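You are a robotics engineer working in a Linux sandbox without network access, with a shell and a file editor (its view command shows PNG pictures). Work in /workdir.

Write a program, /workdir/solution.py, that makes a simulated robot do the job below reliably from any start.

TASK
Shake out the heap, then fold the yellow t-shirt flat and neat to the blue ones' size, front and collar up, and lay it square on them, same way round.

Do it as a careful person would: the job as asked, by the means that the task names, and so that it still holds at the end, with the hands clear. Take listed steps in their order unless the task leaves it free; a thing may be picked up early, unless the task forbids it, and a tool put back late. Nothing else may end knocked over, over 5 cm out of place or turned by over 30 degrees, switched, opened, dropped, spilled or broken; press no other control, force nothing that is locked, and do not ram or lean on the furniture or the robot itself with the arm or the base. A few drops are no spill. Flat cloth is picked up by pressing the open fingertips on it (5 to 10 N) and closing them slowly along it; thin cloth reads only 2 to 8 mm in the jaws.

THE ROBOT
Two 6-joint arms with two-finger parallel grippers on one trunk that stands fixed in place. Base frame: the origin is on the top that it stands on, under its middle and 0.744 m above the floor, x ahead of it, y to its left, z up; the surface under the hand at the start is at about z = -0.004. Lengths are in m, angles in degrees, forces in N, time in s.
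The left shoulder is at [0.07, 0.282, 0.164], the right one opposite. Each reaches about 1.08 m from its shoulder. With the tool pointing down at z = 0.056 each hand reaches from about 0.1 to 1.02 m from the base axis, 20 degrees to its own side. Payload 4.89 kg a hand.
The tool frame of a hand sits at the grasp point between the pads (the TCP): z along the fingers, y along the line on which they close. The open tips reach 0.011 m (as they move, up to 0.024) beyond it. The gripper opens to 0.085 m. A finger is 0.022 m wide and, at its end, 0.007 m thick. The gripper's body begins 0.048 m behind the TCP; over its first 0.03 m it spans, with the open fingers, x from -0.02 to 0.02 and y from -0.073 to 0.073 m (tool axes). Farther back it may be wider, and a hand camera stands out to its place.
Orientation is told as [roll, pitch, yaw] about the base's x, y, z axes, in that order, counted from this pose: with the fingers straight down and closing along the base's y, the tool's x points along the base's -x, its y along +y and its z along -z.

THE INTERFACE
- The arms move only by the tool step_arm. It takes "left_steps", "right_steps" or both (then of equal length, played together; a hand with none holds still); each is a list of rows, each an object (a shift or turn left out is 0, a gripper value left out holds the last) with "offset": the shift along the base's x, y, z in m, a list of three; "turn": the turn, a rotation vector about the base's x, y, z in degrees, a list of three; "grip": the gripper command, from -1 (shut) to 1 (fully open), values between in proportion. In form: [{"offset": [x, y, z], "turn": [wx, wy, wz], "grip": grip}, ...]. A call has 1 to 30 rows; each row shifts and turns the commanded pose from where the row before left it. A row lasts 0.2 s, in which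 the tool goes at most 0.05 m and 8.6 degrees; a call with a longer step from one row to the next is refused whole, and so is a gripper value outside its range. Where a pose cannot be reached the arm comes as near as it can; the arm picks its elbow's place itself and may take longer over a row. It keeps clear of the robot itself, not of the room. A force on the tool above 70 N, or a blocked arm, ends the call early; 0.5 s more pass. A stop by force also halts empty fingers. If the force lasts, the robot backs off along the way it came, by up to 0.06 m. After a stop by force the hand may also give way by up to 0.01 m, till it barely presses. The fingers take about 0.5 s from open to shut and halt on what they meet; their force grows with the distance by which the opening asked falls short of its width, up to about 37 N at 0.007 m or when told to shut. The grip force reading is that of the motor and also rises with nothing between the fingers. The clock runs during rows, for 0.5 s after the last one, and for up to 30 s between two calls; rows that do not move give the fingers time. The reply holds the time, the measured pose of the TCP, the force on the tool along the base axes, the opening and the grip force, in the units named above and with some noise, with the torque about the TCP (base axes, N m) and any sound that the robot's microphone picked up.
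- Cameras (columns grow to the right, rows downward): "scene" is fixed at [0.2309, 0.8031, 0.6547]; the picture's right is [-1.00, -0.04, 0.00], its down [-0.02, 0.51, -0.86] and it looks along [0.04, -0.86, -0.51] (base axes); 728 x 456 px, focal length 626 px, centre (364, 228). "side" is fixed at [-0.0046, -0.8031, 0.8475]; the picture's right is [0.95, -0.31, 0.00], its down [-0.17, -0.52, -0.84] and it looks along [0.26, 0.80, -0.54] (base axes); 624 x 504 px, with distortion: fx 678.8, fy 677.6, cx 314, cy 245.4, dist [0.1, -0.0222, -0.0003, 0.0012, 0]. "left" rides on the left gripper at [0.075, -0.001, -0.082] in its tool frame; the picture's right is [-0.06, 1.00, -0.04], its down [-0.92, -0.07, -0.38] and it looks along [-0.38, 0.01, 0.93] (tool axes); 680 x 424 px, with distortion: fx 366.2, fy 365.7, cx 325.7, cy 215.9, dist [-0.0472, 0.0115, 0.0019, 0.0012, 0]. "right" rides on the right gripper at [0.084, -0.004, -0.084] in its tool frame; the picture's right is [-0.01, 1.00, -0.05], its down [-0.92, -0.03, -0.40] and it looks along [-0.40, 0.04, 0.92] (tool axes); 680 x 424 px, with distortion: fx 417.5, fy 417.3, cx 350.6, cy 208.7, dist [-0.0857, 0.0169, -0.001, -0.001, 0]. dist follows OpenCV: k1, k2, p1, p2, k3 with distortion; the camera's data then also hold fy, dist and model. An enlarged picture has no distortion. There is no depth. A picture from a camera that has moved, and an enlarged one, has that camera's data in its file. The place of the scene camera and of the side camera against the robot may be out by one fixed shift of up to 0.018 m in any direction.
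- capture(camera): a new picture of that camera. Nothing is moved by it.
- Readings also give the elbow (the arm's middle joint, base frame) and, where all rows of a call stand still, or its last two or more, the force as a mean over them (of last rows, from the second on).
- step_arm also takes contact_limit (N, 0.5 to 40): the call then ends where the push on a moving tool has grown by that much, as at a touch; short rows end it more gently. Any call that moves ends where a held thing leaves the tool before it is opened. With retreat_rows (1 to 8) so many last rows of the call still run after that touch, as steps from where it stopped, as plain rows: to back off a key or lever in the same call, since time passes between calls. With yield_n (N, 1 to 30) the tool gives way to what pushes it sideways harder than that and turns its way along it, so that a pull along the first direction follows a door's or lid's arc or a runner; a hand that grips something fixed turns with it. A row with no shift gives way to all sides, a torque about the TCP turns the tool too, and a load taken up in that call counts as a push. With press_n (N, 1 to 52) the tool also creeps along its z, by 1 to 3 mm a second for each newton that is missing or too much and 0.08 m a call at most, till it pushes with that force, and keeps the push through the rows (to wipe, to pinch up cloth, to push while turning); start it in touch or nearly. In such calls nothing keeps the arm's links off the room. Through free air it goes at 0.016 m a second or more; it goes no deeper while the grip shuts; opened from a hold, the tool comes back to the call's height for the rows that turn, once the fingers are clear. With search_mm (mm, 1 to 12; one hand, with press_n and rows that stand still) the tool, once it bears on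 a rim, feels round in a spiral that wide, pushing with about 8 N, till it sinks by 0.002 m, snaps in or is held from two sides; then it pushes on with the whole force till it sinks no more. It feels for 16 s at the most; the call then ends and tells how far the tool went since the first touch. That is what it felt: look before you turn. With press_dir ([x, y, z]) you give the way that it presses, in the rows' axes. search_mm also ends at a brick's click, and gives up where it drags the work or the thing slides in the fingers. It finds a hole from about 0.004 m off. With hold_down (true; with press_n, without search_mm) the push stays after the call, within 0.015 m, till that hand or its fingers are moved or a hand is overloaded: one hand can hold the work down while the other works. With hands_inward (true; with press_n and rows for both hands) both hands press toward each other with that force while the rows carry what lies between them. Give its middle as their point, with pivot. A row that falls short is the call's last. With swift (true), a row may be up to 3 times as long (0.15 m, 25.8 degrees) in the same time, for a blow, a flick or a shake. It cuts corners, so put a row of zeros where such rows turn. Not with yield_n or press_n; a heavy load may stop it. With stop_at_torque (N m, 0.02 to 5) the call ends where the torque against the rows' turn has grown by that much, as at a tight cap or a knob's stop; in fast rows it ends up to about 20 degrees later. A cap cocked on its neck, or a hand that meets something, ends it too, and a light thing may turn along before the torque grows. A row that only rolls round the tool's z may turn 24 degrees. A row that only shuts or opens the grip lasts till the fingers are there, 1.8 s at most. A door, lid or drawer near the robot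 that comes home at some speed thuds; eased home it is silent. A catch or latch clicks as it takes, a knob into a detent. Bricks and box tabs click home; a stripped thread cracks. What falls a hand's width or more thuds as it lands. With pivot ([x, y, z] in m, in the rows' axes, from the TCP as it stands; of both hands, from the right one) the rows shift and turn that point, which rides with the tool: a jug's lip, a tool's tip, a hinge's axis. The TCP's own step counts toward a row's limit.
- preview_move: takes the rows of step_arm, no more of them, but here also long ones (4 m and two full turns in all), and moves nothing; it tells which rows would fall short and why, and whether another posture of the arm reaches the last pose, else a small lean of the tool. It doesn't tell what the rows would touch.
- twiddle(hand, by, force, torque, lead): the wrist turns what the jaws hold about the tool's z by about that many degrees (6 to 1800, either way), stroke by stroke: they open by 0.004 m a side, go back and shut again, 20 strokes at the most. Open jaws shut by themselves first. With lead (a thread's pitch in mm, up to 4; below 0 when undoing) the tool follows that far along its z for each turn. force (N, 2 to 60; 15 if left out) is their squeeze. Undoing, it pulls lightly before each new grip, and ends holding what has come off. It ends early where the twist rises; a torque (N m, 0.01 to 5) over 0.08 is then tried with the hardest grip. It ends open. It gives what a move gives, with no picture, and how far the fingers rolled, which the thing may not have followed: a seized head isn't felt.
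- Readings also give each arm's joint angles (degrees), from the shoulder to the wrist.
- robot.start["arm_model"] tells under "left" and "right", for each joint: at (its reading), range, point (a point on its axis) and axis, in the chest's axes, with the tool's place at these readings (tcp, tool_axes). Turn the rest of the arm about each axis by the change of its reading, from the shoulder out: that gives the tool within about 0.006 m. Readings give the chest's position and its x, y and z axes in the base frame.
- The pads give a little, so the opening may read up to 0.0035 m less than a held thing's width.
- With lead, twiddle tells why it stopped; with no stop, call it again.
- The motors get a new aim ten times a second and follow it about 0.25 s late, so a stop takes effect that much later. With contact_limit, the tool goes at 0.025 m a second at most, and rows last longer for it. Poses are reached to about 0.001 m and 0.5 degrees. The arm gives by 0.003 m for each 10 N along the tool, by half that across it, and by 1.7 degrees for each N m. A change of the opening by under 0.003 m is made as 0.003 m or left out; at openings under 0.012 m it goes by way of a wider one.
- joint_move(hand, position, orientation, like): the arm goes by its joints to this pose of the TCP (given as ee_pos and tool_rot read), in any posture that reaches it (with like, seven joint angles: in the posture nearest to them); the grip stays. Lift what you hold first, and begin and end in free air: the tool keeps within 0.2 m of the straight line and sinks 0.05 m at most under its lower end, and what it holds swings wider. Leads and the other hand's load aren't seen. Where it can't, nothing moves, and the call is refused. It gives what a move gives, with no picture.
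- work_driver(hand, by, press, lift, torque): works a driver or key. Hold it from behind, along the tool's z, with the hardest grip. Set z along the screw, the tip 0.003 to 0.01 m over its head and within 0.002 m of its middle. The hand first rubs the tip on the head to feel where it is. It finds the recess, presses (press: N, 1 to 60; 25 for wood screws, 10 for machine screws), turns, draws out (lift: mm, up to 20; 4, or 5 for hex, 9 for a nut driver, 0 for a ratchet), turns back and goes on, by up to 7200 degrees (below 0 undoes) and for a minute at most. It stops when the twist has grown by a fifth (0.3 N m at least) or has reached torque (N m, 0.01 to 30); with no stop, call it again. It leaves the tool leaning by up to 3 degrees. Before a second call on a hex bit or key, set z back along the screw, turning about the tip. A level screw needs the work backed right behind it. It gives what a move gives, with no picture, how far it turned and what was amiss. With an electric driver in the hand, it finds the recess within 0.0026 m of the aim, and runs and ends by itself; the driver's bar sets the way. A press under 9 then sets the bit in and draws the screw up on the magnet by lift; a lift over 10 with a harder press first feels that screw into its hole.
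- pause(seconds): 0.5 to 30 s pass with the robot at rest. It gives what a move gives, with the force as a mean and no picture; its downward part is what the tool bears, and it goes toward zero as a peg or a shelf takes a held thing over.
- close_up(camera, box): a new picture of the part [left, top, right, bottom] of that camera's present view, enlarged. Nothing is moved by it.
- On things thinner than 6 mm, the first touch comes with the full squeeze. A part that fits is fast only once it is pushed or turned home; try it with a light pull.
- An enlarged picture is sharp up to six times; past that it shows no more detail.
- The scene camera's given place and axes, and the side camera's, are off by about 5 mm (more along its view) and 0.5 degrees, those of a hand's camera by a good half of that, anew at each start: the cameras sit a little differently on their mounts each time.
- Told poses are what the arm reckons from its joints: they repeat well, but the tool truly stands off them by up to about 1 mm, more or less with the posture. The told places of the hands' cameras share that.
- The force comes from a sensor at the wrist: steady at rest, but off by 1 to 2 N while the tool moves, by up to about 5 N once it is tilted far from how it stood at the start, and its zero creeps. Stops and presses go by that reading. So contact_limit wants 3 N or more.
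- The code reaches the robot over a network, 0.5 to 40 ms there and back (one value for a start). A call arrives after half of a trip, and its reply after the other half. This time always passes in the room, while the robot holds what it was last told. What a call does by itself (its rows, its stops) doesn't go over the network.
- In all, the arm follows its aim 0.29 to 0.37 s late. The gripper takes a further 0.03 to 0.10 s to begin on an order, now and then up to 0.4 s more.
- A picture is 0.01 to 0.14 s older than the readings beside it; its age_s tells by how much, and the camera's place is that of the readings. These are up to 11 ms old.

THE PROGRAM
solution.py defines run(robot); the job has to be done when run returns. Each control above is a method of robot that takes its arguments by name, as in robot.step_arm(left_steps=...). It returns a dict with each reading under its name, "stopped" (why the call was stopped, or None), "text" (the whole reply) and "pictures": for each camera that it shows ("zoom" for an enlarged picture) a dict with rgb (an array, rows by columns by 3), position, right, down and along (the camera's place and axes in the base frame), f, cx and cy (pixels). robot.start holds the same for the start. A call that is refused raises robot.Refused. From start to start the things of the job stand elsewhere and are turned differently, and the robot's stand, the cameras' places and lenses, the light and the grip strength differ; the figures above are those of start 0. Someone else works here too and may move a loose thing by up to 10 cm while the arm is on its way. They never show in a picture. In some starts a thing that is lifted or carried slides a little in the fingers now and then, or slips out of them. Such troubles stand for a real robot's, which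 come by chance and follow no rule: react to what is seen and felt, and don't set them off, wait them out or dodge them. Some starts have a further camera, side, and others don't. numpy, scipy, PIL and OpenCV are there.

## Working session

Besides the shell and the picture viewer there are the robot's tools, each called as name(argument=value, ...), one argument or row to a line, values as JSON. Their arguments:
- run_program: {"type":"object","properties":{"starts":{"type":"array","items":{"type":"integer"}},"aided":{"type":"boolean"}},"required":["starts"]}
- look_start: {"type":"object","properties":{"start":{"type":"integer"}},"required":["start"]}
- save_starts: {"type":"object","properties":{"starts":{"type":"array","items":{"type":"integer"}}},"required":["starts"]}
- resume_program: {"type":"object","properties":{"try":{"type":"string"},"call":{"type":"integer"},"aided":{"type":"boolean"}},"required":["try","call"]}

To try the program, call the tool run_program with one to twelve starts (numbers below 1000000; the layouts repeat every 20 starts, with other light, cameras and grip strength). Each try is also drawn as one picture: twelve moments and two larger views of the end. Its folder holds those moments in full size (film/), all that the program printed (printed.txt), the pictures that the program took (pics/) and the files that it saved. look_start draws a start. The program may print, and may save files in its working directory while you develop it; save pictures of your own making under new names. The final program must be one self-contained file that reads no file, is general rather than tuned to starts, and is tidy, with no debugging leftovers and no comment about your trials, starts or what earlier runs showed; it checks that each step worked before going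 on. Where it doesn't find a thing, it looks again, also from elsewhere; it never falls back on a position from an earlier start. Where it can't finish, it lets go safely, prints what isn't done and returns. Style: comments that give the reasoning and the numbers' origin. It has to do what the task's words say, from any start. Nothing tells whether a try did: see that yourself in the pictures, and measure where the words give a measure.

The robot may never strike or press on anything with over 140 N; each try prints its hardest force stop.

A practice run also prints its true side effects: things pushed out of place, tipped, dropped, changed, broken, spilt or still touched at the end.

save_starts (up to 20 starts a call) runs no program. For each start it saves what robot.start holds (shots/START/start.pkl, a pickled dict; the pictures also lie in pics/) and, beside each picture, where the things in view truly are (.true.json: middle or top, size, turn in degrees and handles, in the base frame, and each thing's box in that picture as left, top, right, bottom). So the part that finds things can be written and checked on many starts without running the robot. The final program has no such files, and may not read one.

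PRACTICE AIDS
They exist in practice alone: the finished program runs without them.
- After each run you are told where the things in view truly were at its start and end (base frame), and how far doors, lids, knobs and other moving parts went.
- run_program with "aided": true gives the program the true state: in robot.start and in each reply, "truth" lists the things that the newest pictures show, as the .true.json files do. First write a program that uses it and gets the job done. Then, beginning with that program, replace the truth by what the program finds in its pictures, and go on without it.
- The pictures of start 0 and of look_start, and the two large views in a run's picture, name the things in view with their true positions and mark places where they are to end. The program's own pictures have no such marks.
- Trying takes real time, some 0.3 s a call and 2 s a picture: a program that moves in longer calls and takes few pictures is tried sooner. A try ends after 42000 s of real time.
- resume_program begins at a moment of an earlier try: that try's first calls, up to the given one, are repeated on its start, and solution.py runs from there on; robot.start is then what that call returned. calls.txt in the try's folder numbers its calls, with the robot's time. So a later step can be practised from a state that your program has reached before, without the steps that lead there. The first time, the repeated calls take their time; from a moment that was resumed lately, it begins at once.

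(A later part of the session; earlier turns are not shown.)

```bash
cd /workdir && cat src/40_table.py src/42_pile.py src/44_shirt.py src/45_room.py src/46_shape.py src/47_checks.py
```

```text
# ---------------------------------------------------------------------------- the table

def find_table_edge(views, headings):
    """The straight line where the warm wood ends against the pale wall or floor, with its outward
    normal at one of these headings: (normal, distance from the origin, length seen)."""
    points, slopes = [], []
    for view in views:
        slope = -np.dstack(np.gradient(blur(view.colours()[..., 2], 2.0)))
        size = np.linalg.norm(slope, axis=-1)
        steep = (size > 0.015) & grow(view.seen, -4)  # grain and shadows stay under this
        steep &= np.linalg.norm(MAP_XY - view.eye[:2], axis=-1) < 1.5 * view.eye[2]
        points.append(MAP_XY[steep])
        slopes.append(slope[steep] / np.maximum(size[steep], 0.05)[:, None])
    points, slopes = np.concatenate(points), np.concatenate(slopes)
    best = (None, 0.0, 0.0)
    for normal in direction(np.asarray(headings, float)):
        facing = unit(slopes) @ normal > 0.95
        votes, steps = np.histogram(points[facing] @ normal, 650, (-0.1, 1.2), weights=slopes[facing] @ normal)
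        votes = ndimage.gaussian_filter1d(votes, 1.5) * CELL
        if votes.max() > best[2]:
            best = (normal, steps[votes.argmax()] + 0.001, votes.max())
    return best




# ---------------------------------------------------------------------------- the pile
# A folded shirt as seen from above: its middle, the direction toward its collar, and its size.
Parcel = collections.namedtuple("Parcel", "middle up length width")
PILE_HEIGHT = 0.04  # two folded shirts of 2 cm each


def fit_parcel(mask, up=None):
    """The rectangle round a folded shirt, turned as near to up as it can be, or else lengthwise."""
    rim = outline(mask)
    turns = direction(np.arange(0, 90, 0.5))
    spans = [np.percentile(rim @ axes.T, [4, 96], axis=0) for axes in (turns, perp(turns))]
    best = np.argmin(np.diff(spans[0], axis=0) * np.diff(spans[1], axis=0))
    sides = [turns[best], perp(turns[best]), -turns[best], -perp(turns[best])]
    middle = spans[0][:, best].mean() * sides[0] + spans[1][:, best].mean() * sides[1]
    sizes = [np.ptp(span[:, best]) for span in spans] * 2
    i = np.argmax(sizes if up is None else np.dot(sides, up))
    return Parcel(middle, sides[i], sizes[i], sizes[i - 1])


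def corners_of(parcel, extra=0.0):
    signs = np.array([[1, 1], [1, -1], [-1, -1], [-1, 1]])
    return placed(signs * [parcel.length / 2 + extra, parcel.width / 2 + extra], parcel.middle, parcel.up)


def find_blue(view, table):
    """The mask of the blue cloth on the table. Seen from the wood's colour, blue lies beyond grey."""
    hue = blur(view.colours()[..., 1:], 0.8) @ np.float32([1.0, 0.5])
    core = grow((hue < -0.13) & table, -3)
    if not core.any():
        return core
    rim_hue = 0.65 * np.median(hue[core]) + 0.35 * np.median(hue[table])
    return grow(grow((hue < rim_hue) & table & grow(core, 12), -1), 1)


def fit_pile(view, mask):
    """The pile as a Parcel. Its collar is at the end where the seams draw dark lines."""
    pile, light = fit_parcel(mask), view.colours()[..., 0]
    lines = np.maximum(local_mean(light, grow(mask, -4), 3) - blur(light, 0.8), 0) ** 2 * grow(mask, -10)

    def lines_at(up):
        return lines[np.linalg.norm(MAP_XY - pile.middle - pile.length / 2 * up, axis=-1) < 0.065].sum()

    return pile._replace(up=max(pile.up, -pile.up, key=lines_at))


# ---------------------------------------------------------------------------- finding the shirt

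def rough_patch(view, table, grain, warm):
    """The wood may have the shirt's own colour, but it is smooth along its grain, and cloth is mottled.
    Gives the roughest patch on the table, which reaches about 1.5 cm beyond the cloth."""
    bend = blur(np.sqrt(view.rgb[..., :2].mean(-1)), 1.7)  # the root evens out the camera's noise
    for _ in range(2):
        bend = np.dstack(np.gradient(bend)) @ np.float32(grain)
    bend, inner = np.abs(bend - blur(bend, 4)), grow(table, -4)
    bend /= np.percentile(blur(bend, 5)[inner & ~view.clipped], 20)  # now 1 stands for that noise
    rough = (local_mean(np.minimum(bend, 3.5), inner, 3.5) > 1.85) & table
    count, labels = cv2.connectedComponents(grow(grow(filled(grow(grow(rough, 2), -2)), -8), 8).astype(np.uint8))
    # Glare is rough too, but it is pale and lacks the hard edges of folds and hems.
    hard = np.bincount(labels[(labels > 0) & (bend > 8) & warm & inner], minlength=count)
    return (labels == hard.argmax()) & (hard.max() > 100)


def best_region(votes, relief):
    """The region that gathers the most votes for the length of its rim. A cell of rim costs 1, but
    next to nothing where the relief rises steeply inward. Solved by Chambolle and Pock's iteration."""
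    def slopes(image):
        return np.stack([np.roll(image, -1, axis) - image for axis in (0, 1)])

    rise = slopes(relief)
    rise *= 0.96 / np.sqrt(1 + (rise ** 2).sum(0))
    share = ahead = np.float32(votes > 0)
    flow = np.zeros_like(rise)
    for _ in range(500):
        flow += 0.25 * slopes(ahead)
        flow /= np.maximum(1, cv2.magnitude(*flow))
        push = flow - rise
        gain = votes + push[0] - np.roll(push[0], 1, 0) + push[1] - np.roll(push[1], 1, 1)
        share, before = np.clip(share + 0.5 * gain, 0, 1), share
        ahead = 2 * share - before
    return share > 0.5


def cloth_hue(colours, cloth, wood):
    """For each cell, how far its hue lies toward that of the nearby cloth from halfway to that of
    the nearby wood, and how far those two lie apart; both in units of their scatter."""
    cloth = cloth & (np.abs(colours - np.median(colours[cloth], 0))[..., 1:].max(-1) < 0.3)  # not the print
    means = [np.dstack([local_mean(colours[..., i], mask, cells) for i in range(3)])
             for mask, cells in ((cloth, 25), (wood, 10))]
    scatter = np.cov((colours - means[0])[cloth].T) + np.cov((colours - means[1])[wood].T)
    hues = np.vstack([-scatter[0, 1:] / scatter[0, 0], np.eye(2)])  # takes out what goes with the shade
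    hues = hues @ np.linalg.cholesky(np.linalg.inv(hues.T @ scatter @ hues + np.diag([0.005, 0.03]) ** 2))
    here, of_cloth, of_wood = (image @ np.float32(hues) for image in (colours, *means))
    apart = np.linalg.norm(of_cloth - of_wood, axis=-1) + 1e-6
    return np.vecdot(here - (of_cloth + of_wood) / 2, of_cloth - of_wood) / apart, apart


def find_shirt(view, table, grain):
    """The mask of the shirt within the part of the table that is in sight, or None. At its rim the
    hue may change, and the brightness always rises out of a thin shadow."""
    if (grow(table, -4) & ~view.clipped).sum() < 8000:
        return None
    colours = blur(view.colours(), 0.8)
    rough = rough_patch(view, table, grain, colours[..., 2] > 0.55)
    if not rough.any():
        return None
    box = ndimage.find_objects(np.uint8(grow(rough, 16)))[0]
    colours, rough, table, true_hue = colours[box], rough[box], table[box], ~view.clipped[box]
    core, outer = grow(rough, -12), rough
    for _ in range(2):
        core, ring = core & true_hue, grow(outer, 12) & ~outer & table & true_hue
        if core.sum() < 300 or ring.sum() < 300:
            return None
        hue, apart = cloth_hue(colours, core, ring)
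        votes = 0.02 * np.clip(hue * apart, -6, 6) * true_hue + 0.05 * grow(rough, -5) - 0.05 * ~rough
        relief = 50 * colours[..., 0] + 1.5 * np.clip(hue, -apart / 2, apart / 2)
        shirt = best_region(np.float32(np.where(table & grow(rough, 14), votes, -1)), np.float32(relief))
        shirt = largest_part(grow(grow(filled(shirt), -2), 2))
        core, outer = grow(shirt, -6), grow(shirt, 3)
    mask = np.zeros(view.seen.shape, bool)
    mask[box] = shirt
    return mask if area_of(mask) > 0.014 else None  # half of the smallest heap


# ---------------------------------------------------------------------------- the room
# The arms stand on square plates 0.2 m wide, and the camera mast on a round foot between them.
FEET = (np.abs(np.abs(MAP_XY - [0.06, 0]) - [0, 0.42]).max(-1) < 0.104) | (np.linalg.norm(MAP_XY, axis=-1) < 0.055)


class Room:
    """What is known of the surroundings, and how far the arms stay from them."""

    def __init__(self, wall_normal, wall_distance):
        self.wall_normal, self.wall_distance = wall_normal, wall_distance
        self.grain = perp(wall_normal)  # the wood's grain runs along the wall, to the left
        self.left_edge = BASE["left"][:2] @ self.grain + 0.1  # until it is seen: the arm stands on the table
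        self.table_z = 0.0
        self.space = None  # how far each cell lies inside the bare table

    def table(self, beyond_right_arm=0.0):
        """The mask of the table's top. At the back and on the right, it is sure to reach as far as
        the robot's feet stand on it."""
        feet = np.array([BASE["left"][:2], BASE["right"][:2]])
        ahead, left = MAP_XY @ self.wall_normal, MAP_XY @ self.grain
        top = (ahead < self.wall_distance - 0.012) & (ahead > min(*feet @ self.wall_normal, 0) - 0.05)
        return top & (left < self.left_edge - 0.012) & (left > feet[1] @ self.grain - beyond_right_arm)

    def arm_clearance(self, hand, poses):
        """The balls of one arm, and its least gap to the room, the mast, itself or its limits."""
        balls, slack = arm_balls(hand, poses)
        moving, radii = balls[:, MOVING], BALL_RADII[MOVING]
        # A framed board hangs on the wall from about 0.35 m up and stands out by 2 cm.
        wall = self.wall_distance - moving[..., :2] @ self.wall_normal - 0.02 * (moving[..., 2] > 0.3)
        wall = np.minimum(wall, self.left_edge + 0.1 - moving[..., :2] @ self.grain)  # the fridge stands there
        gaps = [slack, (wall - radii).min(1) - 0.005,
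                (moving[..., 2] - radii).min(1) - self.table_z,
                ball_gap(moving, radii, MAST, MAST_RADII) - 0.018,
                ball_gap(balls[:, FRONT], KEEP_OUT[FRONT], balls[:, ROOT], KEEP_OUT[ROOT])]
        return balls, np.min(gaps, axis=0)

    def clearance(self, paths):
        """The least gap at each moment of both hands' paths; a path of one pose holds still."""
        (left, left_gap), (right, right_gap) = (self.arm_clearance(h, paths[h]) for h in HANDS)
        return np.minimum(np.minimum(left_gap, right_gap), arms_gap(left, right))

    def is_free(self, stances, gap=0.0):
        return self.clearance(by_hand(blend(stances, (0.03, 10.0)))).min() >= gap



# ---------------------------------------------------------------------------- the shirt's shape
# One half of the flat shirt's outline, measured down from the back of the neck and out from the
# middle: neck, collar, shoulder, both corners of the cuff, armpit and hem. Its size is fitted.
HALF_OUTLINE = np.array([[0.003, 0.0], [-0.01, 0.05], [0.003, 0.062], [0.028, 0.138], [0.105, 0.25],
                         [0.183, 0.19], [0.163, 0.155], [0.422, 0.155]])
SHOULDER, CUFF, HEM = HALF_OUTLINE[[3, 4, 7]]
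PRINT_DEPTH = 0.14  # from the collar's end down to the middle of the print's white and blue
OUTLINE = np.vstack([HALF_OUTLINE * [1, -1], HALF_OUTLINE[:0:-1]])
# down leads from the neck to the hem. gaps tells for each point of RIM how far the cloth's rim
# lies outside it, and matched whether both rims run together there.
Shirt = collections.namedtuple("Shirt", "neck down size gaps matched")


def rim_points(polygon):
    """A point for each centimetre of a polygon's rim, and the outward normals there."""
    closed = np.vstack([polygon, polygon[:1]])
    way = np.r_[0, np.cumsum(np.linalg.norm(np.diff(closed, axis=0), axis=1))]
    points = np.stack([np.interp(np.arange(0.005, way[-1], 0.01), way, values) for values in closed.T], 1)
    turning = np.sign(cv2.contourArea(np.float32(polygon), oriented=True))
    return points, -turning * perp(unit(np.roll(points, -1, 0) - np.roll(points, 1, 0)))


RIM, RIM_NORMALS = rim_points(OUTLINE)


def on_shirt(shirt, points):
    return placed(np.multiply(points, shirt.size), shirt.neck, shirt.down)


def fit_shirt(mask):
    """The flat outline, placed so that it follows as much of the mask's rim as it can. What is
    folded over doesn't match, and is left out. Rim points that face the same way vote for a place."""
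    points, normals = rim_points(outline(mask))
    depth, centre = blur(depth_inside(mask), 1.0), RIM.mean(0)
    guesses = []
    for turn in range(0, 360, 5):
        i, j = np.nonzero(normals @ placed(RIM_NORMALS, 0, direction(turn)).T > 0.95)
        shifts = points[i] - points.mean(0) - placed(RIM - centre, 0, direction(turn))[j]
        votes = blur(np.histogram2d(*shifts.T, 41, [(-0.205, 0.205)] * 2)[0], 1.0)
        peak = np.array(np.unravel_index(votes.argmax(), votes.shape)) * 0.01 - 0.2
        guesses.append([votes.max(), *(points.mean(0) + peak), turn, 1.0])
    guesses = np.array(guesses)
    guesses = guesses[guesses[:, 0] == ndimage.maximum_filter1d(guesses[:, 0], 5, mode="wrap")]

    def rim_for(x):
        return placed((RIM - centre) * x[3], x[:2], direction(x[2]))

    def refined(guess):
        def misses(x):
            return np.append(np.arctan(sample(depth, rim_for(x)) / 0.008), (x[3] - 1) / 0.025)

        x = optimize.least_squares(misses, guess, x_scale=[0.01, 0.01, 3, 0.03], diff_step=1e-4, max_nfev=25).x
        rim, down = rim_for(x), direction(x[2])
        near = np.linalg.norm(rim[:, None] - points, axis=-1) < 0.015
        matched = (near & (placed(RIM_NORMALS, 0, down) @ normals.T > 0.8)).any(1)
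        beyond = (mask & ~polygon_mask(rim)).sum() * CELL ** 2
        shirt = Shirt(placed(-centre * x[3], x[:2], down), down, x[3], sample(depth, rim), matched)
        return 0.01 * matched.sum() - 15 * beyond, shirt

    return max((refined(guess[1:]) for guess in guesses[np.argsort(-guesses[:, 0])[:6]]), key=lambda fit: fit[0])[1]


def worst_gap(shirt, point, radius):
    """How far the rim strays from the outline round this point, on either side of the shirt."""
    return np.abs(shirt.gaps[np.linalg.norm(np.c_[RIM[:, 0], np.abs(RIM[:, 1])] - point, axis=1) < radius]).max()


def print_of(view, mask):
    """The places of the picture on the shirt's front, where it is white or blue."""
    warmth = blur(view.colours()[..., 2], 1.0)
    return MAP_XY[grow((warmth < 0.3 * np.median(warmth[mask])) & grow(mask, -3), -1)]


def front_is_up(view, mask, shirt):
    return (np.linalg.norm(print_of(view, mask) - on_shirt(shirt, [0.11, 0]), axis=1) < 0.06).sum() > 30


def rim_near(mask, point, out, reach=0.04):
    """Where a line through the point leaves the cloth, within the reach on either side of it."""
    line = point + np.arange(-reach, reach, 0.001)[:, None] * out
    inside = sample(mask.astype(np.float32), line) > 0.5
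    if not inside.any():
        raise Failed("the shirt's rim isn't where its shape has it")
    return line[inside][-1]


def tips_of(mask):
    """The corners that stand out from the mask, as (place, outward direction, angle in degrees)."""
    rim, cells = rim_points(outline(mask))[0], MAP_XY[mask]
    near = np.linalg.norm(rim[:, None] - cells, axis=-1) < 0.04
    angles = 360 * near.sum(1) * CELL ** 2 / (math.pi * 0.04 ** 2)
    chosen = np.flatnonzero((angles == ndimage.minimum_filter1d(angles, 7, mode="wrap")) & (angles < 170))
    outs = [unit(rim[i] - cells[near[i]].mean(0)) for i in chosen]
    return [(rim_near(mask, rim[i], out, 0.015), out, angles[i]) for i, out in zip(chosen, outs)]


# ---------------------------------------------------------------------------- judging the work

def crease_area(view, mask, darkness):
    """The area of the narrow shadows that pleats cast, where they are darker by this share."""
    shadows = cv2.morphologyEx(blur(view.colours()[..., 0], 2.0), cv2.MORPH_BLACKHAT, disc(10))
    return area_of((shadows > darkness) & grow(mask, -8))


def sleeve_is_out(mask, shirt, side):
    return np.linalg.norm(outline(mask) - on_shirt(shirt, CUFF * [1, side]), axis=1).min() < 0.015


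def lies_flat(view, mask, shirt, lays):
    """Whether the shirt lies smooth on its front, with its sleeves out. A cuff that is turned under
    ends up inside the folds, so less is asked of the sleeves with each lay that hasn't freed it."""
    body = np.abs(RIM[:, 1]) < HEM[1] + 0.001
    across = (outline(mask) - shirt.neck) @ perp(shirt.down)
    seamless = polygon_mask(on_shirt(shirt, [[0.03, -0.11], [0.03, 0.11], [0.39, 0.11], [0.39, -0.11]]))
    return (not front_is_up(view, mask, shirt)
            and shirt.matched[body].mean() >= 0.8 and np.abs(shirt.gaps[body]).max() <= 0.022
            and min(across.max(), -across.min()) >= 0.2 - 0.012 * lays
            and crease_area(view, mask & seamless, 0.2) < 0.0006 + 0.0004 * lays)  # a pleat makes 20 square cm


def folded_square(mask, up, length, width, tolerance):
    """The Parcel of a shirt that is folded square to this size. Raises Failed if it isn't."""
    parcel = fit_parcel(mask, up)
    if max(abs(parcel.length - length), abs(parcel.width - width)) > tolerance:
        raise Failed(f"the folded shirt measures {parcel.length:.3f} by {parcel.width:.3f} m, "
                     f"not {length:.3f} by {width:.3f} m")
    if (mask & ~polygon_mask(corners_of(parcel, 0.6 * tolerance))).any():
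        raise Failed("something sticks out of the folded shirt")
    if area_of(mask) < 0.9 * parcel.length * parcel.width:  # the sloping shoulders leave 5 % empty
        raise Failed("the folded shirt isn't square")
    return parcel


def check_on_pile(view, mask, pile):
    """Raises Failed unless the shirt lies as the task asks. It allows 2.5 cm, and the cameras may be
    out by 3 mm."""
    tolerance, axes = 0.022, np.transpose([pile.up, perp(pile.up)])
    top = folded_square(mask, pile.up, pile.length, pile.width, tolerance)
    if np.abs((corners_of(top) - corners_of(pile)) @ axes).max() > tolerance:
        raise Failed("the shirt's edges are off those of the pile")
    # The print lies straight below the collar, so it tells whether that is on top, and in the middle.
    picture = (print_of(view, mask) - top.middle - top.length / 2 * top.up) @ axes
    if len(picture) < 30 or np.abs(np.median(picture, 0) - [-PRINT_DEPTH, 0]).max() > 0.025:
        raise Failed("the collar isn't on top, in the middle of its end")
```

```bash
cd /workdir && cat src/50_motion.py src/55_plan.py src/57_look.py
```

```text
# ---------------------------------------------------------------------------- moving
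# Both hands' poses go together as a "stance", an array of 2 by 6, left first.
PLAIN_ROW = (0.048, 8.3)  # m and degrees a row, just inside step_arm's limits
TRAVEL_ROW = (0.1, 20.0)  # in swift calls
CARRY_ROW = (0.085, 16.0)
LAY_ROW = (0.06, 12.0)
FOLD_ROW = (0.042, 12.0)


def grip_for(opening):
    return float(np.clip(2 * opening / FULL_OPEN - 1, -1, 1))


def blend(stances, row=PLAIN_ROW):
    """The stances after each row on the straight ways from one given stance to the next."""
    out = []
    for a, b in zip(stances[:-1], stances[1:]):
        change = np.asarray(b) - a
        rows = max(np.linalg.norm(change[..., :3], axis=-1).max() / row[0],
                   np.linalg.norm(change[..., 3:], axis=-1).max() * 1.15 / row[1])
        count = max(1, math.ceil(rows - 1e-6))
        out += [a + change * k / count for k in range(1, count + 1)]
    return np.array(out)


def by_hand(stances):
    return {hand: np.asarray(stances)[..., i, :] for i, hand in enumerate(HANDS)}


class Arms:
    """Drives both arms and keeps track of the stance that they were told to take."""

    def __init__(self, robot):
        self.robot, self.reading = robot, robot.start
        self.stance = self.measured()

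    def measured(self):
        stance = []
        for hand in HANDS:
            turned = Rotation.from_euler("xyz", self.reading[hand + "_tool_rot"], degrees=True)
            wrist = turned.apply(UP)
            lean = unit(wrist[:2]) * math.degrees(math.acos(min(1.0, wrist[2])))
            upright = Rotation.from_rotvec([lean[1], -lean[0], 0], degrees=True) * turned
            joints = self.reading[hand + "_joint angles"]
            yaw = SIDE[hand] * (joints[-1] - joints[0])  # roughly; this tells which full turn is meant
            yaw += wrap(upright.as_rotvec(degrees=True)[2] - yaw)
            stance.append([*self.reading[hand + "_ee_pos"], yaw, *lean])
        return np.array(stance)

    def upward_forces(self):
        return np.array([self.reading[hand + "_ft_force"][2] for hand in HANDS], float)

    def opening(self, hand):
        return self.reading[hand + "_opening"]

    def rows(self, stances):
        rows = {}
        for hand, path in by_hand([self.stance, *stances]).items():
            axes = tool_axes(path)
            turns = Rotation.from_matrix(axes[1:] @ axes[:-1].transpose(0, 2, 1)).as_rotvec(degrees=True)
            rows[hand + "_steps"] = [{"offset": offset.tolist(), "turn": turn.tolist()}
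                                     for offset, turn in zip(np.diff(path[:, :3], axis=0), turns)]
        return rows

    def play(self, stances, openings=None, hands=HANDS, retries=2, **options):
        """One row for each stance. Raises Failed if the arms are stopped or keep falling short."""
        for first in range(0, len(stances), 30):
            part = np.array(stances[first:first + 30])
            rows = self.rows(part)
            for hand, opening in (openings or {}).items():
                for row, width in zip(rows[hand + "_steps"], np.atleast_1d(opening)[first:]):
                    row["grip"] = grip_for(width)
            try:
                self.reading = self.robot.step_arm(**{h + "_steps": rows[h + "_steps"] for h in hands}, **options)
            except self.robot.Refused as refusal:
                raise Failed(f"a move was refused: {refusal}") from refusal
            stopped, short = self.reading["stopped"], "out of reach" in self.reading["text"]
            self.stance = self.measured() if stopped or short else part[-1]
            if short and retries and not stopped:
                # In a long row one hand may run up on the place that the other is just leaving.
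                reached = first + np.abs((part - self.stance) * [1, 1, 1, 0.005, 0.005, 0.005]).sum((1, 2)).argmin()
                rest = blend([self.stance, *stances[min(reached + 1, len(stances) - 1):]], (0.02, 5.0))
                self.play(rest, {h: np.ravel(o)[-1] for h, o in (openings or {}).items()}, hands, retries - 1, **options)
            elif short or (stopped and "contact_limit" not in options):
                raise Failed(stopped or "a pose was out of reach")
            if stopped or short:
                return


def find_route(room, start, goal, floor):
    """Stances that lead from start to goal clear of everything. A hand that changes its place
    crosses over with its TCP at the height floor or above, if it has room to rise."""
    travels = np.abs(goal - start)[:, [0, 1, 3]].max(1) > 0.005
    needed = min(0.004, room.clearance(by_hand([start, goal])).min() - 0.002)

    def free(a, b):
        return room.is_free([a, b], needed)

    def raised(stance):
        high = np.array(stance)
        high[travels, 2] = np.maximum(high[travels, 2], floor)
        return high

    # Two trees of ways grow at random from both ends until a straight move joins them.
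    trees = [[[raised(end) if free(end, raised(end)) else end]] for end in (start, goal)]
    random = np.random.default_rng(0)
    way = [trees[0][0][0], trees[1][0][0]]
    way = way if free(*way) else None
    for attempt in range(1500):
        if way:
            break
        tree, other_tree = trees[attempt % 2], trees[1 - attempt % 2]
        branch = tree[random.integers(len(tree)) * (random.random() < 0.7)]
        shift = (other_tree[0][0] - branch[-1]) * random.choice([0, 0, 0.3, 0.6, 1], (2, 1))
        shift += random.normal(size=(2, 6)) * [0.1, 0.1, 0.1, 20, 6, 6] * min(1, attempt / 60) * random.random((2, 1))
        stance = branch[-1] + shift
        stance[:, 2] = np.maximum(stance[:, 2], floor)
        if free(branch[-1], stance):
            tree.append(branch + [stance])
            nearest = sorted(other_tree, key=lambda other: len(blend([stance, other[-1]])))[:2]
            way = next((tree[-1] + other[::-1] for other in [other_tree[0], *nearest] if free(stance, other[-1])), None)
            way = way and way[::-1 if attempt % 2 else 1]
    if not way:
        raise Failed("the arms have no free way to their next place")
    route, i = [start, way[0]], 0
    while i < len(way) - 1:
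        i = next(j for j in range(len(way) - 1, i, -1) if j == i + 1 or free(way[i], way[j]))
        route.append(way[i])
    return [start] + [b for a, b in zip(route, route[1:] + [goal]) if np.abs(b - a).max() > 1e-6]


# ---------------------------------------------------------------------------- planning a move with cloth
# A "track" lists the poses of one pair of fingertips during a move: open on the cloth, shut, along
# the way, where they let go, and where they have stroked the cloth flat. The planner picks the hand
# for each track, which way round it grips, and the lean at each step that is nearest to the track's
# and keeps the arms clear. It adds a pose drawn back from the cloth at both ends.
LEANS = np.array([lean for lean in itertools.product((0, -10, 10, -19, 19, -31, 31, -45, 45, -60, 60), repeat=2)
                  if math.hypot(*lean) <= 60], float)  # sideways, and toward the outer finger
# With this much more yaw, leaning toward a finger turns the hand just about the rim that it holds.
LEAN_YAWS = -2 * np.degrees(np.arctan(np.tan(np.radians(LEANS) / 2).prod(1)))
LEAN_CHANGES = ((LEANS[:, None] - LEANS) ** 2).sum(-1) / 40 ** 2
# Hands that are close together keep their sideways lean, or they would fan out the layers they hold.
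ROLL_CHANGES = np.abs(LEANS[:, None, 0] - LEANS[:, 0]) / 3
# Both fingertips have to be near the table to pinch, so the hand may hardly lean along its jaws:
# least of all inward, which lifts the outer finger over the lowest layers of cloth.
PINCH_COSTS = np.where((LEANS[:, 1] >= -10) & (LEANS[:, 1] < 20) & (np.abs(LEANS[:, 0]) < 35),
                       np.maximum(LEANS[:, 1] / 10, -LEANS[:, 1] / 4) ** 2 + (LEANS[:, 0] / 22) ** 4, np.inf)
MARGIN = 0.006  # kept at a track's poses, so that the ways between them are clear too
SHUT_REACH = tip_reach(0.0)
RELEASE = 0.022  # the opening that frees the cloth without disturbing it
Plan = collections.namedtuple("Plan", "cost hands stances")
# For each lean: a step's own cost, the least cost from there to the track's end, poses and balls.
Step = collections.namedtuple("Step", "costs to_go poses balls")


def from_tips(tips, openings=0.0):
    """TCP poses that bring the fingertips, with their lowest corner, to these poses."""
    poses = np.array(tips, float)
    axes = tool_axes(poses)
    poses[..., :3] -= SHUT_REACH * axes[..., 2]
    poses[..., 2] += 0.011 * np.abs(axes[..., 2, 0]) + (0.007 + openings / 2) * np.abs(axes[..., 2, 1])
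    return poses


def steps_of(room, hand, track, turn, pinches, opening, changes):
    """The Steps of a track with the grip turned so far, or None if one of them can't be taken."""
    openings = np.full(len(track) + 1 + pinches, opening)
    openings[:2] += 2 * np.linalg.norm(track[1, :2] - track[0, :2]) * pinches
    openings[-2:] = RELEASE
    track = np.vstack([track[:int(pinches)], track, track[-1:]])
    tips = np.tile(track, (len(LEANS), 1, 1))
    tips[..., 3] += turn + LEAN_YAWS[:, None]
    sideways = direction(track[:, 3])
    tips[..., 4:] = LEANS[:, None, :1] * sideways + LEANS[:, None, 1:] * perp(sideways)
    misses = ((tips[..., 4:] - track[:, 4:]) ** 2).sum(-1) / 30 ** 2
    poses = from_tips(tips, openings)
    for end in (0, -1) if pinches else (-1,):
        poses[:, end, :3] += 0.02 * UP - 0.03 * tool_axes(poses[:, end])[..., 2]
    balls, gaps = room.arm_clearance(hand, poses.reshape(-1, 6))
    balls, costs = balls.reshape(*misses.shape, -1, 3), np.where(gaps.reshape(misses.shape) >= MARGIN, misses, np.inf)
    costs[:, 0] += PINCH_COSTS if pinches else 0
    steps = []
    # The lean stays the same from coming down to shutting, and from letting go to drawing back.
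    for part in np.split(np.arange(len(track)), range(3 if pinches else 1, len(track) - 2))[::-1]:
        own, later = costs[:, part].sum(1), (changes + steps[0].to_go).min(1) if steps else 0.0
        steps.insert(0, Step(own, own + later, poses[:, part], balls[:, part]))
    return steps if np.isfinite(steps[0].to_go.min()) else None


def pair_up(room, left_steps, right_steps, changes, limit):
    """Cheap leans that keep the arms apart, found step by step: (cost, stances), or None."""
    total, stances, before = 0.0, [], None
    for left, right in zip(left_steps, right_steps):
        so_far = total + (changes[before[0]][:, None] + changes[before[1]] if before else 0 * changes)
        costs = so_far + left.to_go[:, None] + right.to_go
        order = np.argsort(costs, axis=None)[:(costs < limit).sum()]

        def apart():
            for batch in np.split(order, [1, 40, 250, 800]):
                i, j = np.unravel_index(batch, costs.shape)
                clear = arms_gap(left.balls[i], right.balls[j]).min(1) >= MARGIN
                yield from list(zip(i[clear], j[clear]))[:16:2]

        for before in apart():
            part = np.stack([left.poses[before[0]], right.poses[before[1]]], 1)
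            if not stances or room.is_free([stances[-1], part[0]]):
                break
        else:
            return None
        total = so_far[before] + left.costs[before[0]] + right.costs[before[1]]
        stances += list(part)
    return total, np.array(stances)


def resting_poses(room, hand, now):
    """Where an idle hand may wait, the nearest first."""
    poses = np.array([pose(BASE[hand][:2] + radius * direction(a), z, a) for radius in (0.3, 0.4, 0.5)
                      for a in range(-90, 91, 20) for z in (0.25, 0.4, 0.55)])
    poses = np.vstack([poses, now]) if now[2] > 0.15 else poses
    poses = poses[room.arm_clearance(hand, poses)[1] >= MARGIN]
    return poses[np.argsort(np.linalg.norm(poses[:, :3] - now[:3], axis=1))]


def with_idle_hand(room, hand, poses, stance, gap=0.08):
    """Stances for one hand's poses, with the other hand waiting well out of the way; or None."""
    idle = OTHER[hand]
    way = blend([poses[0], *poses], (0.05, 15.0))
    balls = arm_balls(hand, way)[0]
    for rest in resting_poses(room, idle, by_hand(stance)[idle]):
        rest_balls = arm_balls(idle, rest)[0]
        over_cloth = np.linalg.norm(rest_balls[0, FRONT, None, :2] - way[:, :2], axis=-1).min() < 0.2
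        if not over_cloth and arms_gap(balls, rest_balls).min() >= MARGIN and \
                ball_gap(balls, BALL_RADII, rest_balls[:, FRONT], BALL_RADII[FRONT] + gap).min() >= 0:
            return np.array([[p if h == hand else rest for h in HANDS] for p in poses])
    return None


def plan_tracks(room, tracks, stance, holders=None, limit=np.inf, opening=0.0):
    """The cheapest Plan under the limit, or None. The tracks begin with a pinch, unless the holders
    grip the cloth already, or the fingers keep an opening."""
    best, tracks, pinches = None, np.array(tracks), not (holders or opening)
    fingers = np.vstack([2 * tracks[:, 0] - tracks[:, 1], tracks[:, 1]])
    if pinches and ((sample(room.space, fingers[:, :2]) < 0.012) & (fingers[:, 2] < room.table_z + 0.02)).any():
        return None  # a finger would come down on the pile or on the robot's feet
    changes = LEAN_CHANGES + ROLL_CHANGES * (0 < np.linalg.norm(tracks[0, 1, :2] - tracks[-1, 1, :2]) < 0.2)
    for hands in [holders] if holders else itertools.permutations(HANDS, len(tracks)):
        ways = {}
        for hand, track in zip(hands, tracks):
            if holders:
                turns = [180.0 * round((by_hand(stance)[hand][3] - track[0, 3]) / 180)]
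            else:
                middle = 180.0 * math.floor((heading(track[0, :2] - BASE[hand][:2]) - track[:, 3].mean()) / 180)
                turns = [middle, middle + 180] if all(ways.values()) else []
            ways[hand] = list(filter(None, (steps_of(room, hand, track, turn, pinches, opening, changes) for turn in turns)))
        for chosen in itertools.product(*(ways[hand] for hand in HANDS if hand in ways)):
            cost = sum(steps[0].to_go.min() for steps in chosen)
            if cost >= limit:
                continue
            if len(chosen) == 2:
                cost, stances = pair_up(room, *chosen, changes, limit) or (np.inf, None)
            else:
                poses = np.vstack([step.poses[step.to_go.argmin()] for step in chosen[0]])
                stances = with_idle_hand(room, hands[0], poses, stance)
            if stances is not None and (len(chosen) == 2 or room.is_free(stances)):
                best, limit = Plan(cost, tuple(hands), stances), cost
    return best




# ---------------------------------------------------------------------------- where to look from

class HandCamera:
    """Foresees a hand camera's view from one of its pictures and the hand's pose at that time."""

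    def __init__(self, picture, then):
        self.picture = picture
        self.place = (picture["position"] - then[:3]) @ tool_axes(then)
        self.axes = {name: picture[name] @ tool_axes(then) for name in ("right", "down", "along")}

    def at(self, tool):
        axes = tool_axes(tool)
        return dict(self.picture, position=tool[:3] + axes @ self.place,
                    **{name: axes @ axis for name, axis in self.axes.items()})

    def aimed(self, eyes, target, yaws):
        """The hand's poses that put the camera at these places. The fingers cover the picture's
        lower corners, so the target goes a little above its middle."""
        middle = unit(self.axes["along"] - 0.1 * self.axes["down"])
        poses = np.zeros((len(eyes), 6))
        poses[:, 3] = yaws
        for _ in range(6):
            poses[:, 4:] -= perp(np.degrees(np.cross(tool_axes(poses) @ middle, unit(target - eyes))))
        poses[:, :3] = eyes - tool_axes(poses) @ self.place
        return poses


def plan_look(room, cameras, stance, area):
    """The hand and the stance that show the most of a polygon on the table, from nearly above."""
    rim = rim_points(area)[0]
    points = np.c_[rim, np.zeros(len(rim))]
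    target = (points.min(0) + points.max(0)) / 2
    shifts = np.arange(-0.2, 0.21, 0.1)
    choices = np.array(list(itertools.product(shifts, shifts, (0.48, 0.56, 0.64, 0.72, 0.8), range(-150, 151, 30))))
    options = []
    for hand, camera in cameras.items():
        poses = camera.aimed(target + choices[:, :3], target, choices[:, 3])
        change = poses - by_hand(stance)[hand]
        costs = (np.linalg.norm(choices[:, :2], axis=1) + 0.6 * choices[:, 2]
                 + 0.15 * np.linalg.norm(change[:, :2], axis=1) + np.abs(change[:, 3]) / 900)
        options += [(costs[i], hand, poses[i]) for i in np.flatnonzero(room.arm_clearance(hand, poses)[1] > 0.015)]
    best = (np.inf, None, None)
    for cost, hand, tool in sorted(options, key=lambda option: option[0])[:500]:
        if cost >= best[0]:
            break
        picture = cameras[hand].at(tool)
        pixels = project(picture, points).astype(np.float32)[None]

        def total(hidden):
            return cost + 20 * (1 - cv2.remap(np.uint8(~hidden), pixels, None, cv2.INTER_NEAREST).mean())

        if total(hidden_by_fingers(picture, tool)) < best[0]:
            stances = with_idle_hand(room, hand, [tool], stance, 0.15)
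            if stances is not None:
                option = (total(hidden_by_robot(picture, hand, by_hand(stances[0]))), hand, stances[0])
                best = min(best, option, key=lambda one: one[0])
    return best[1:]
```

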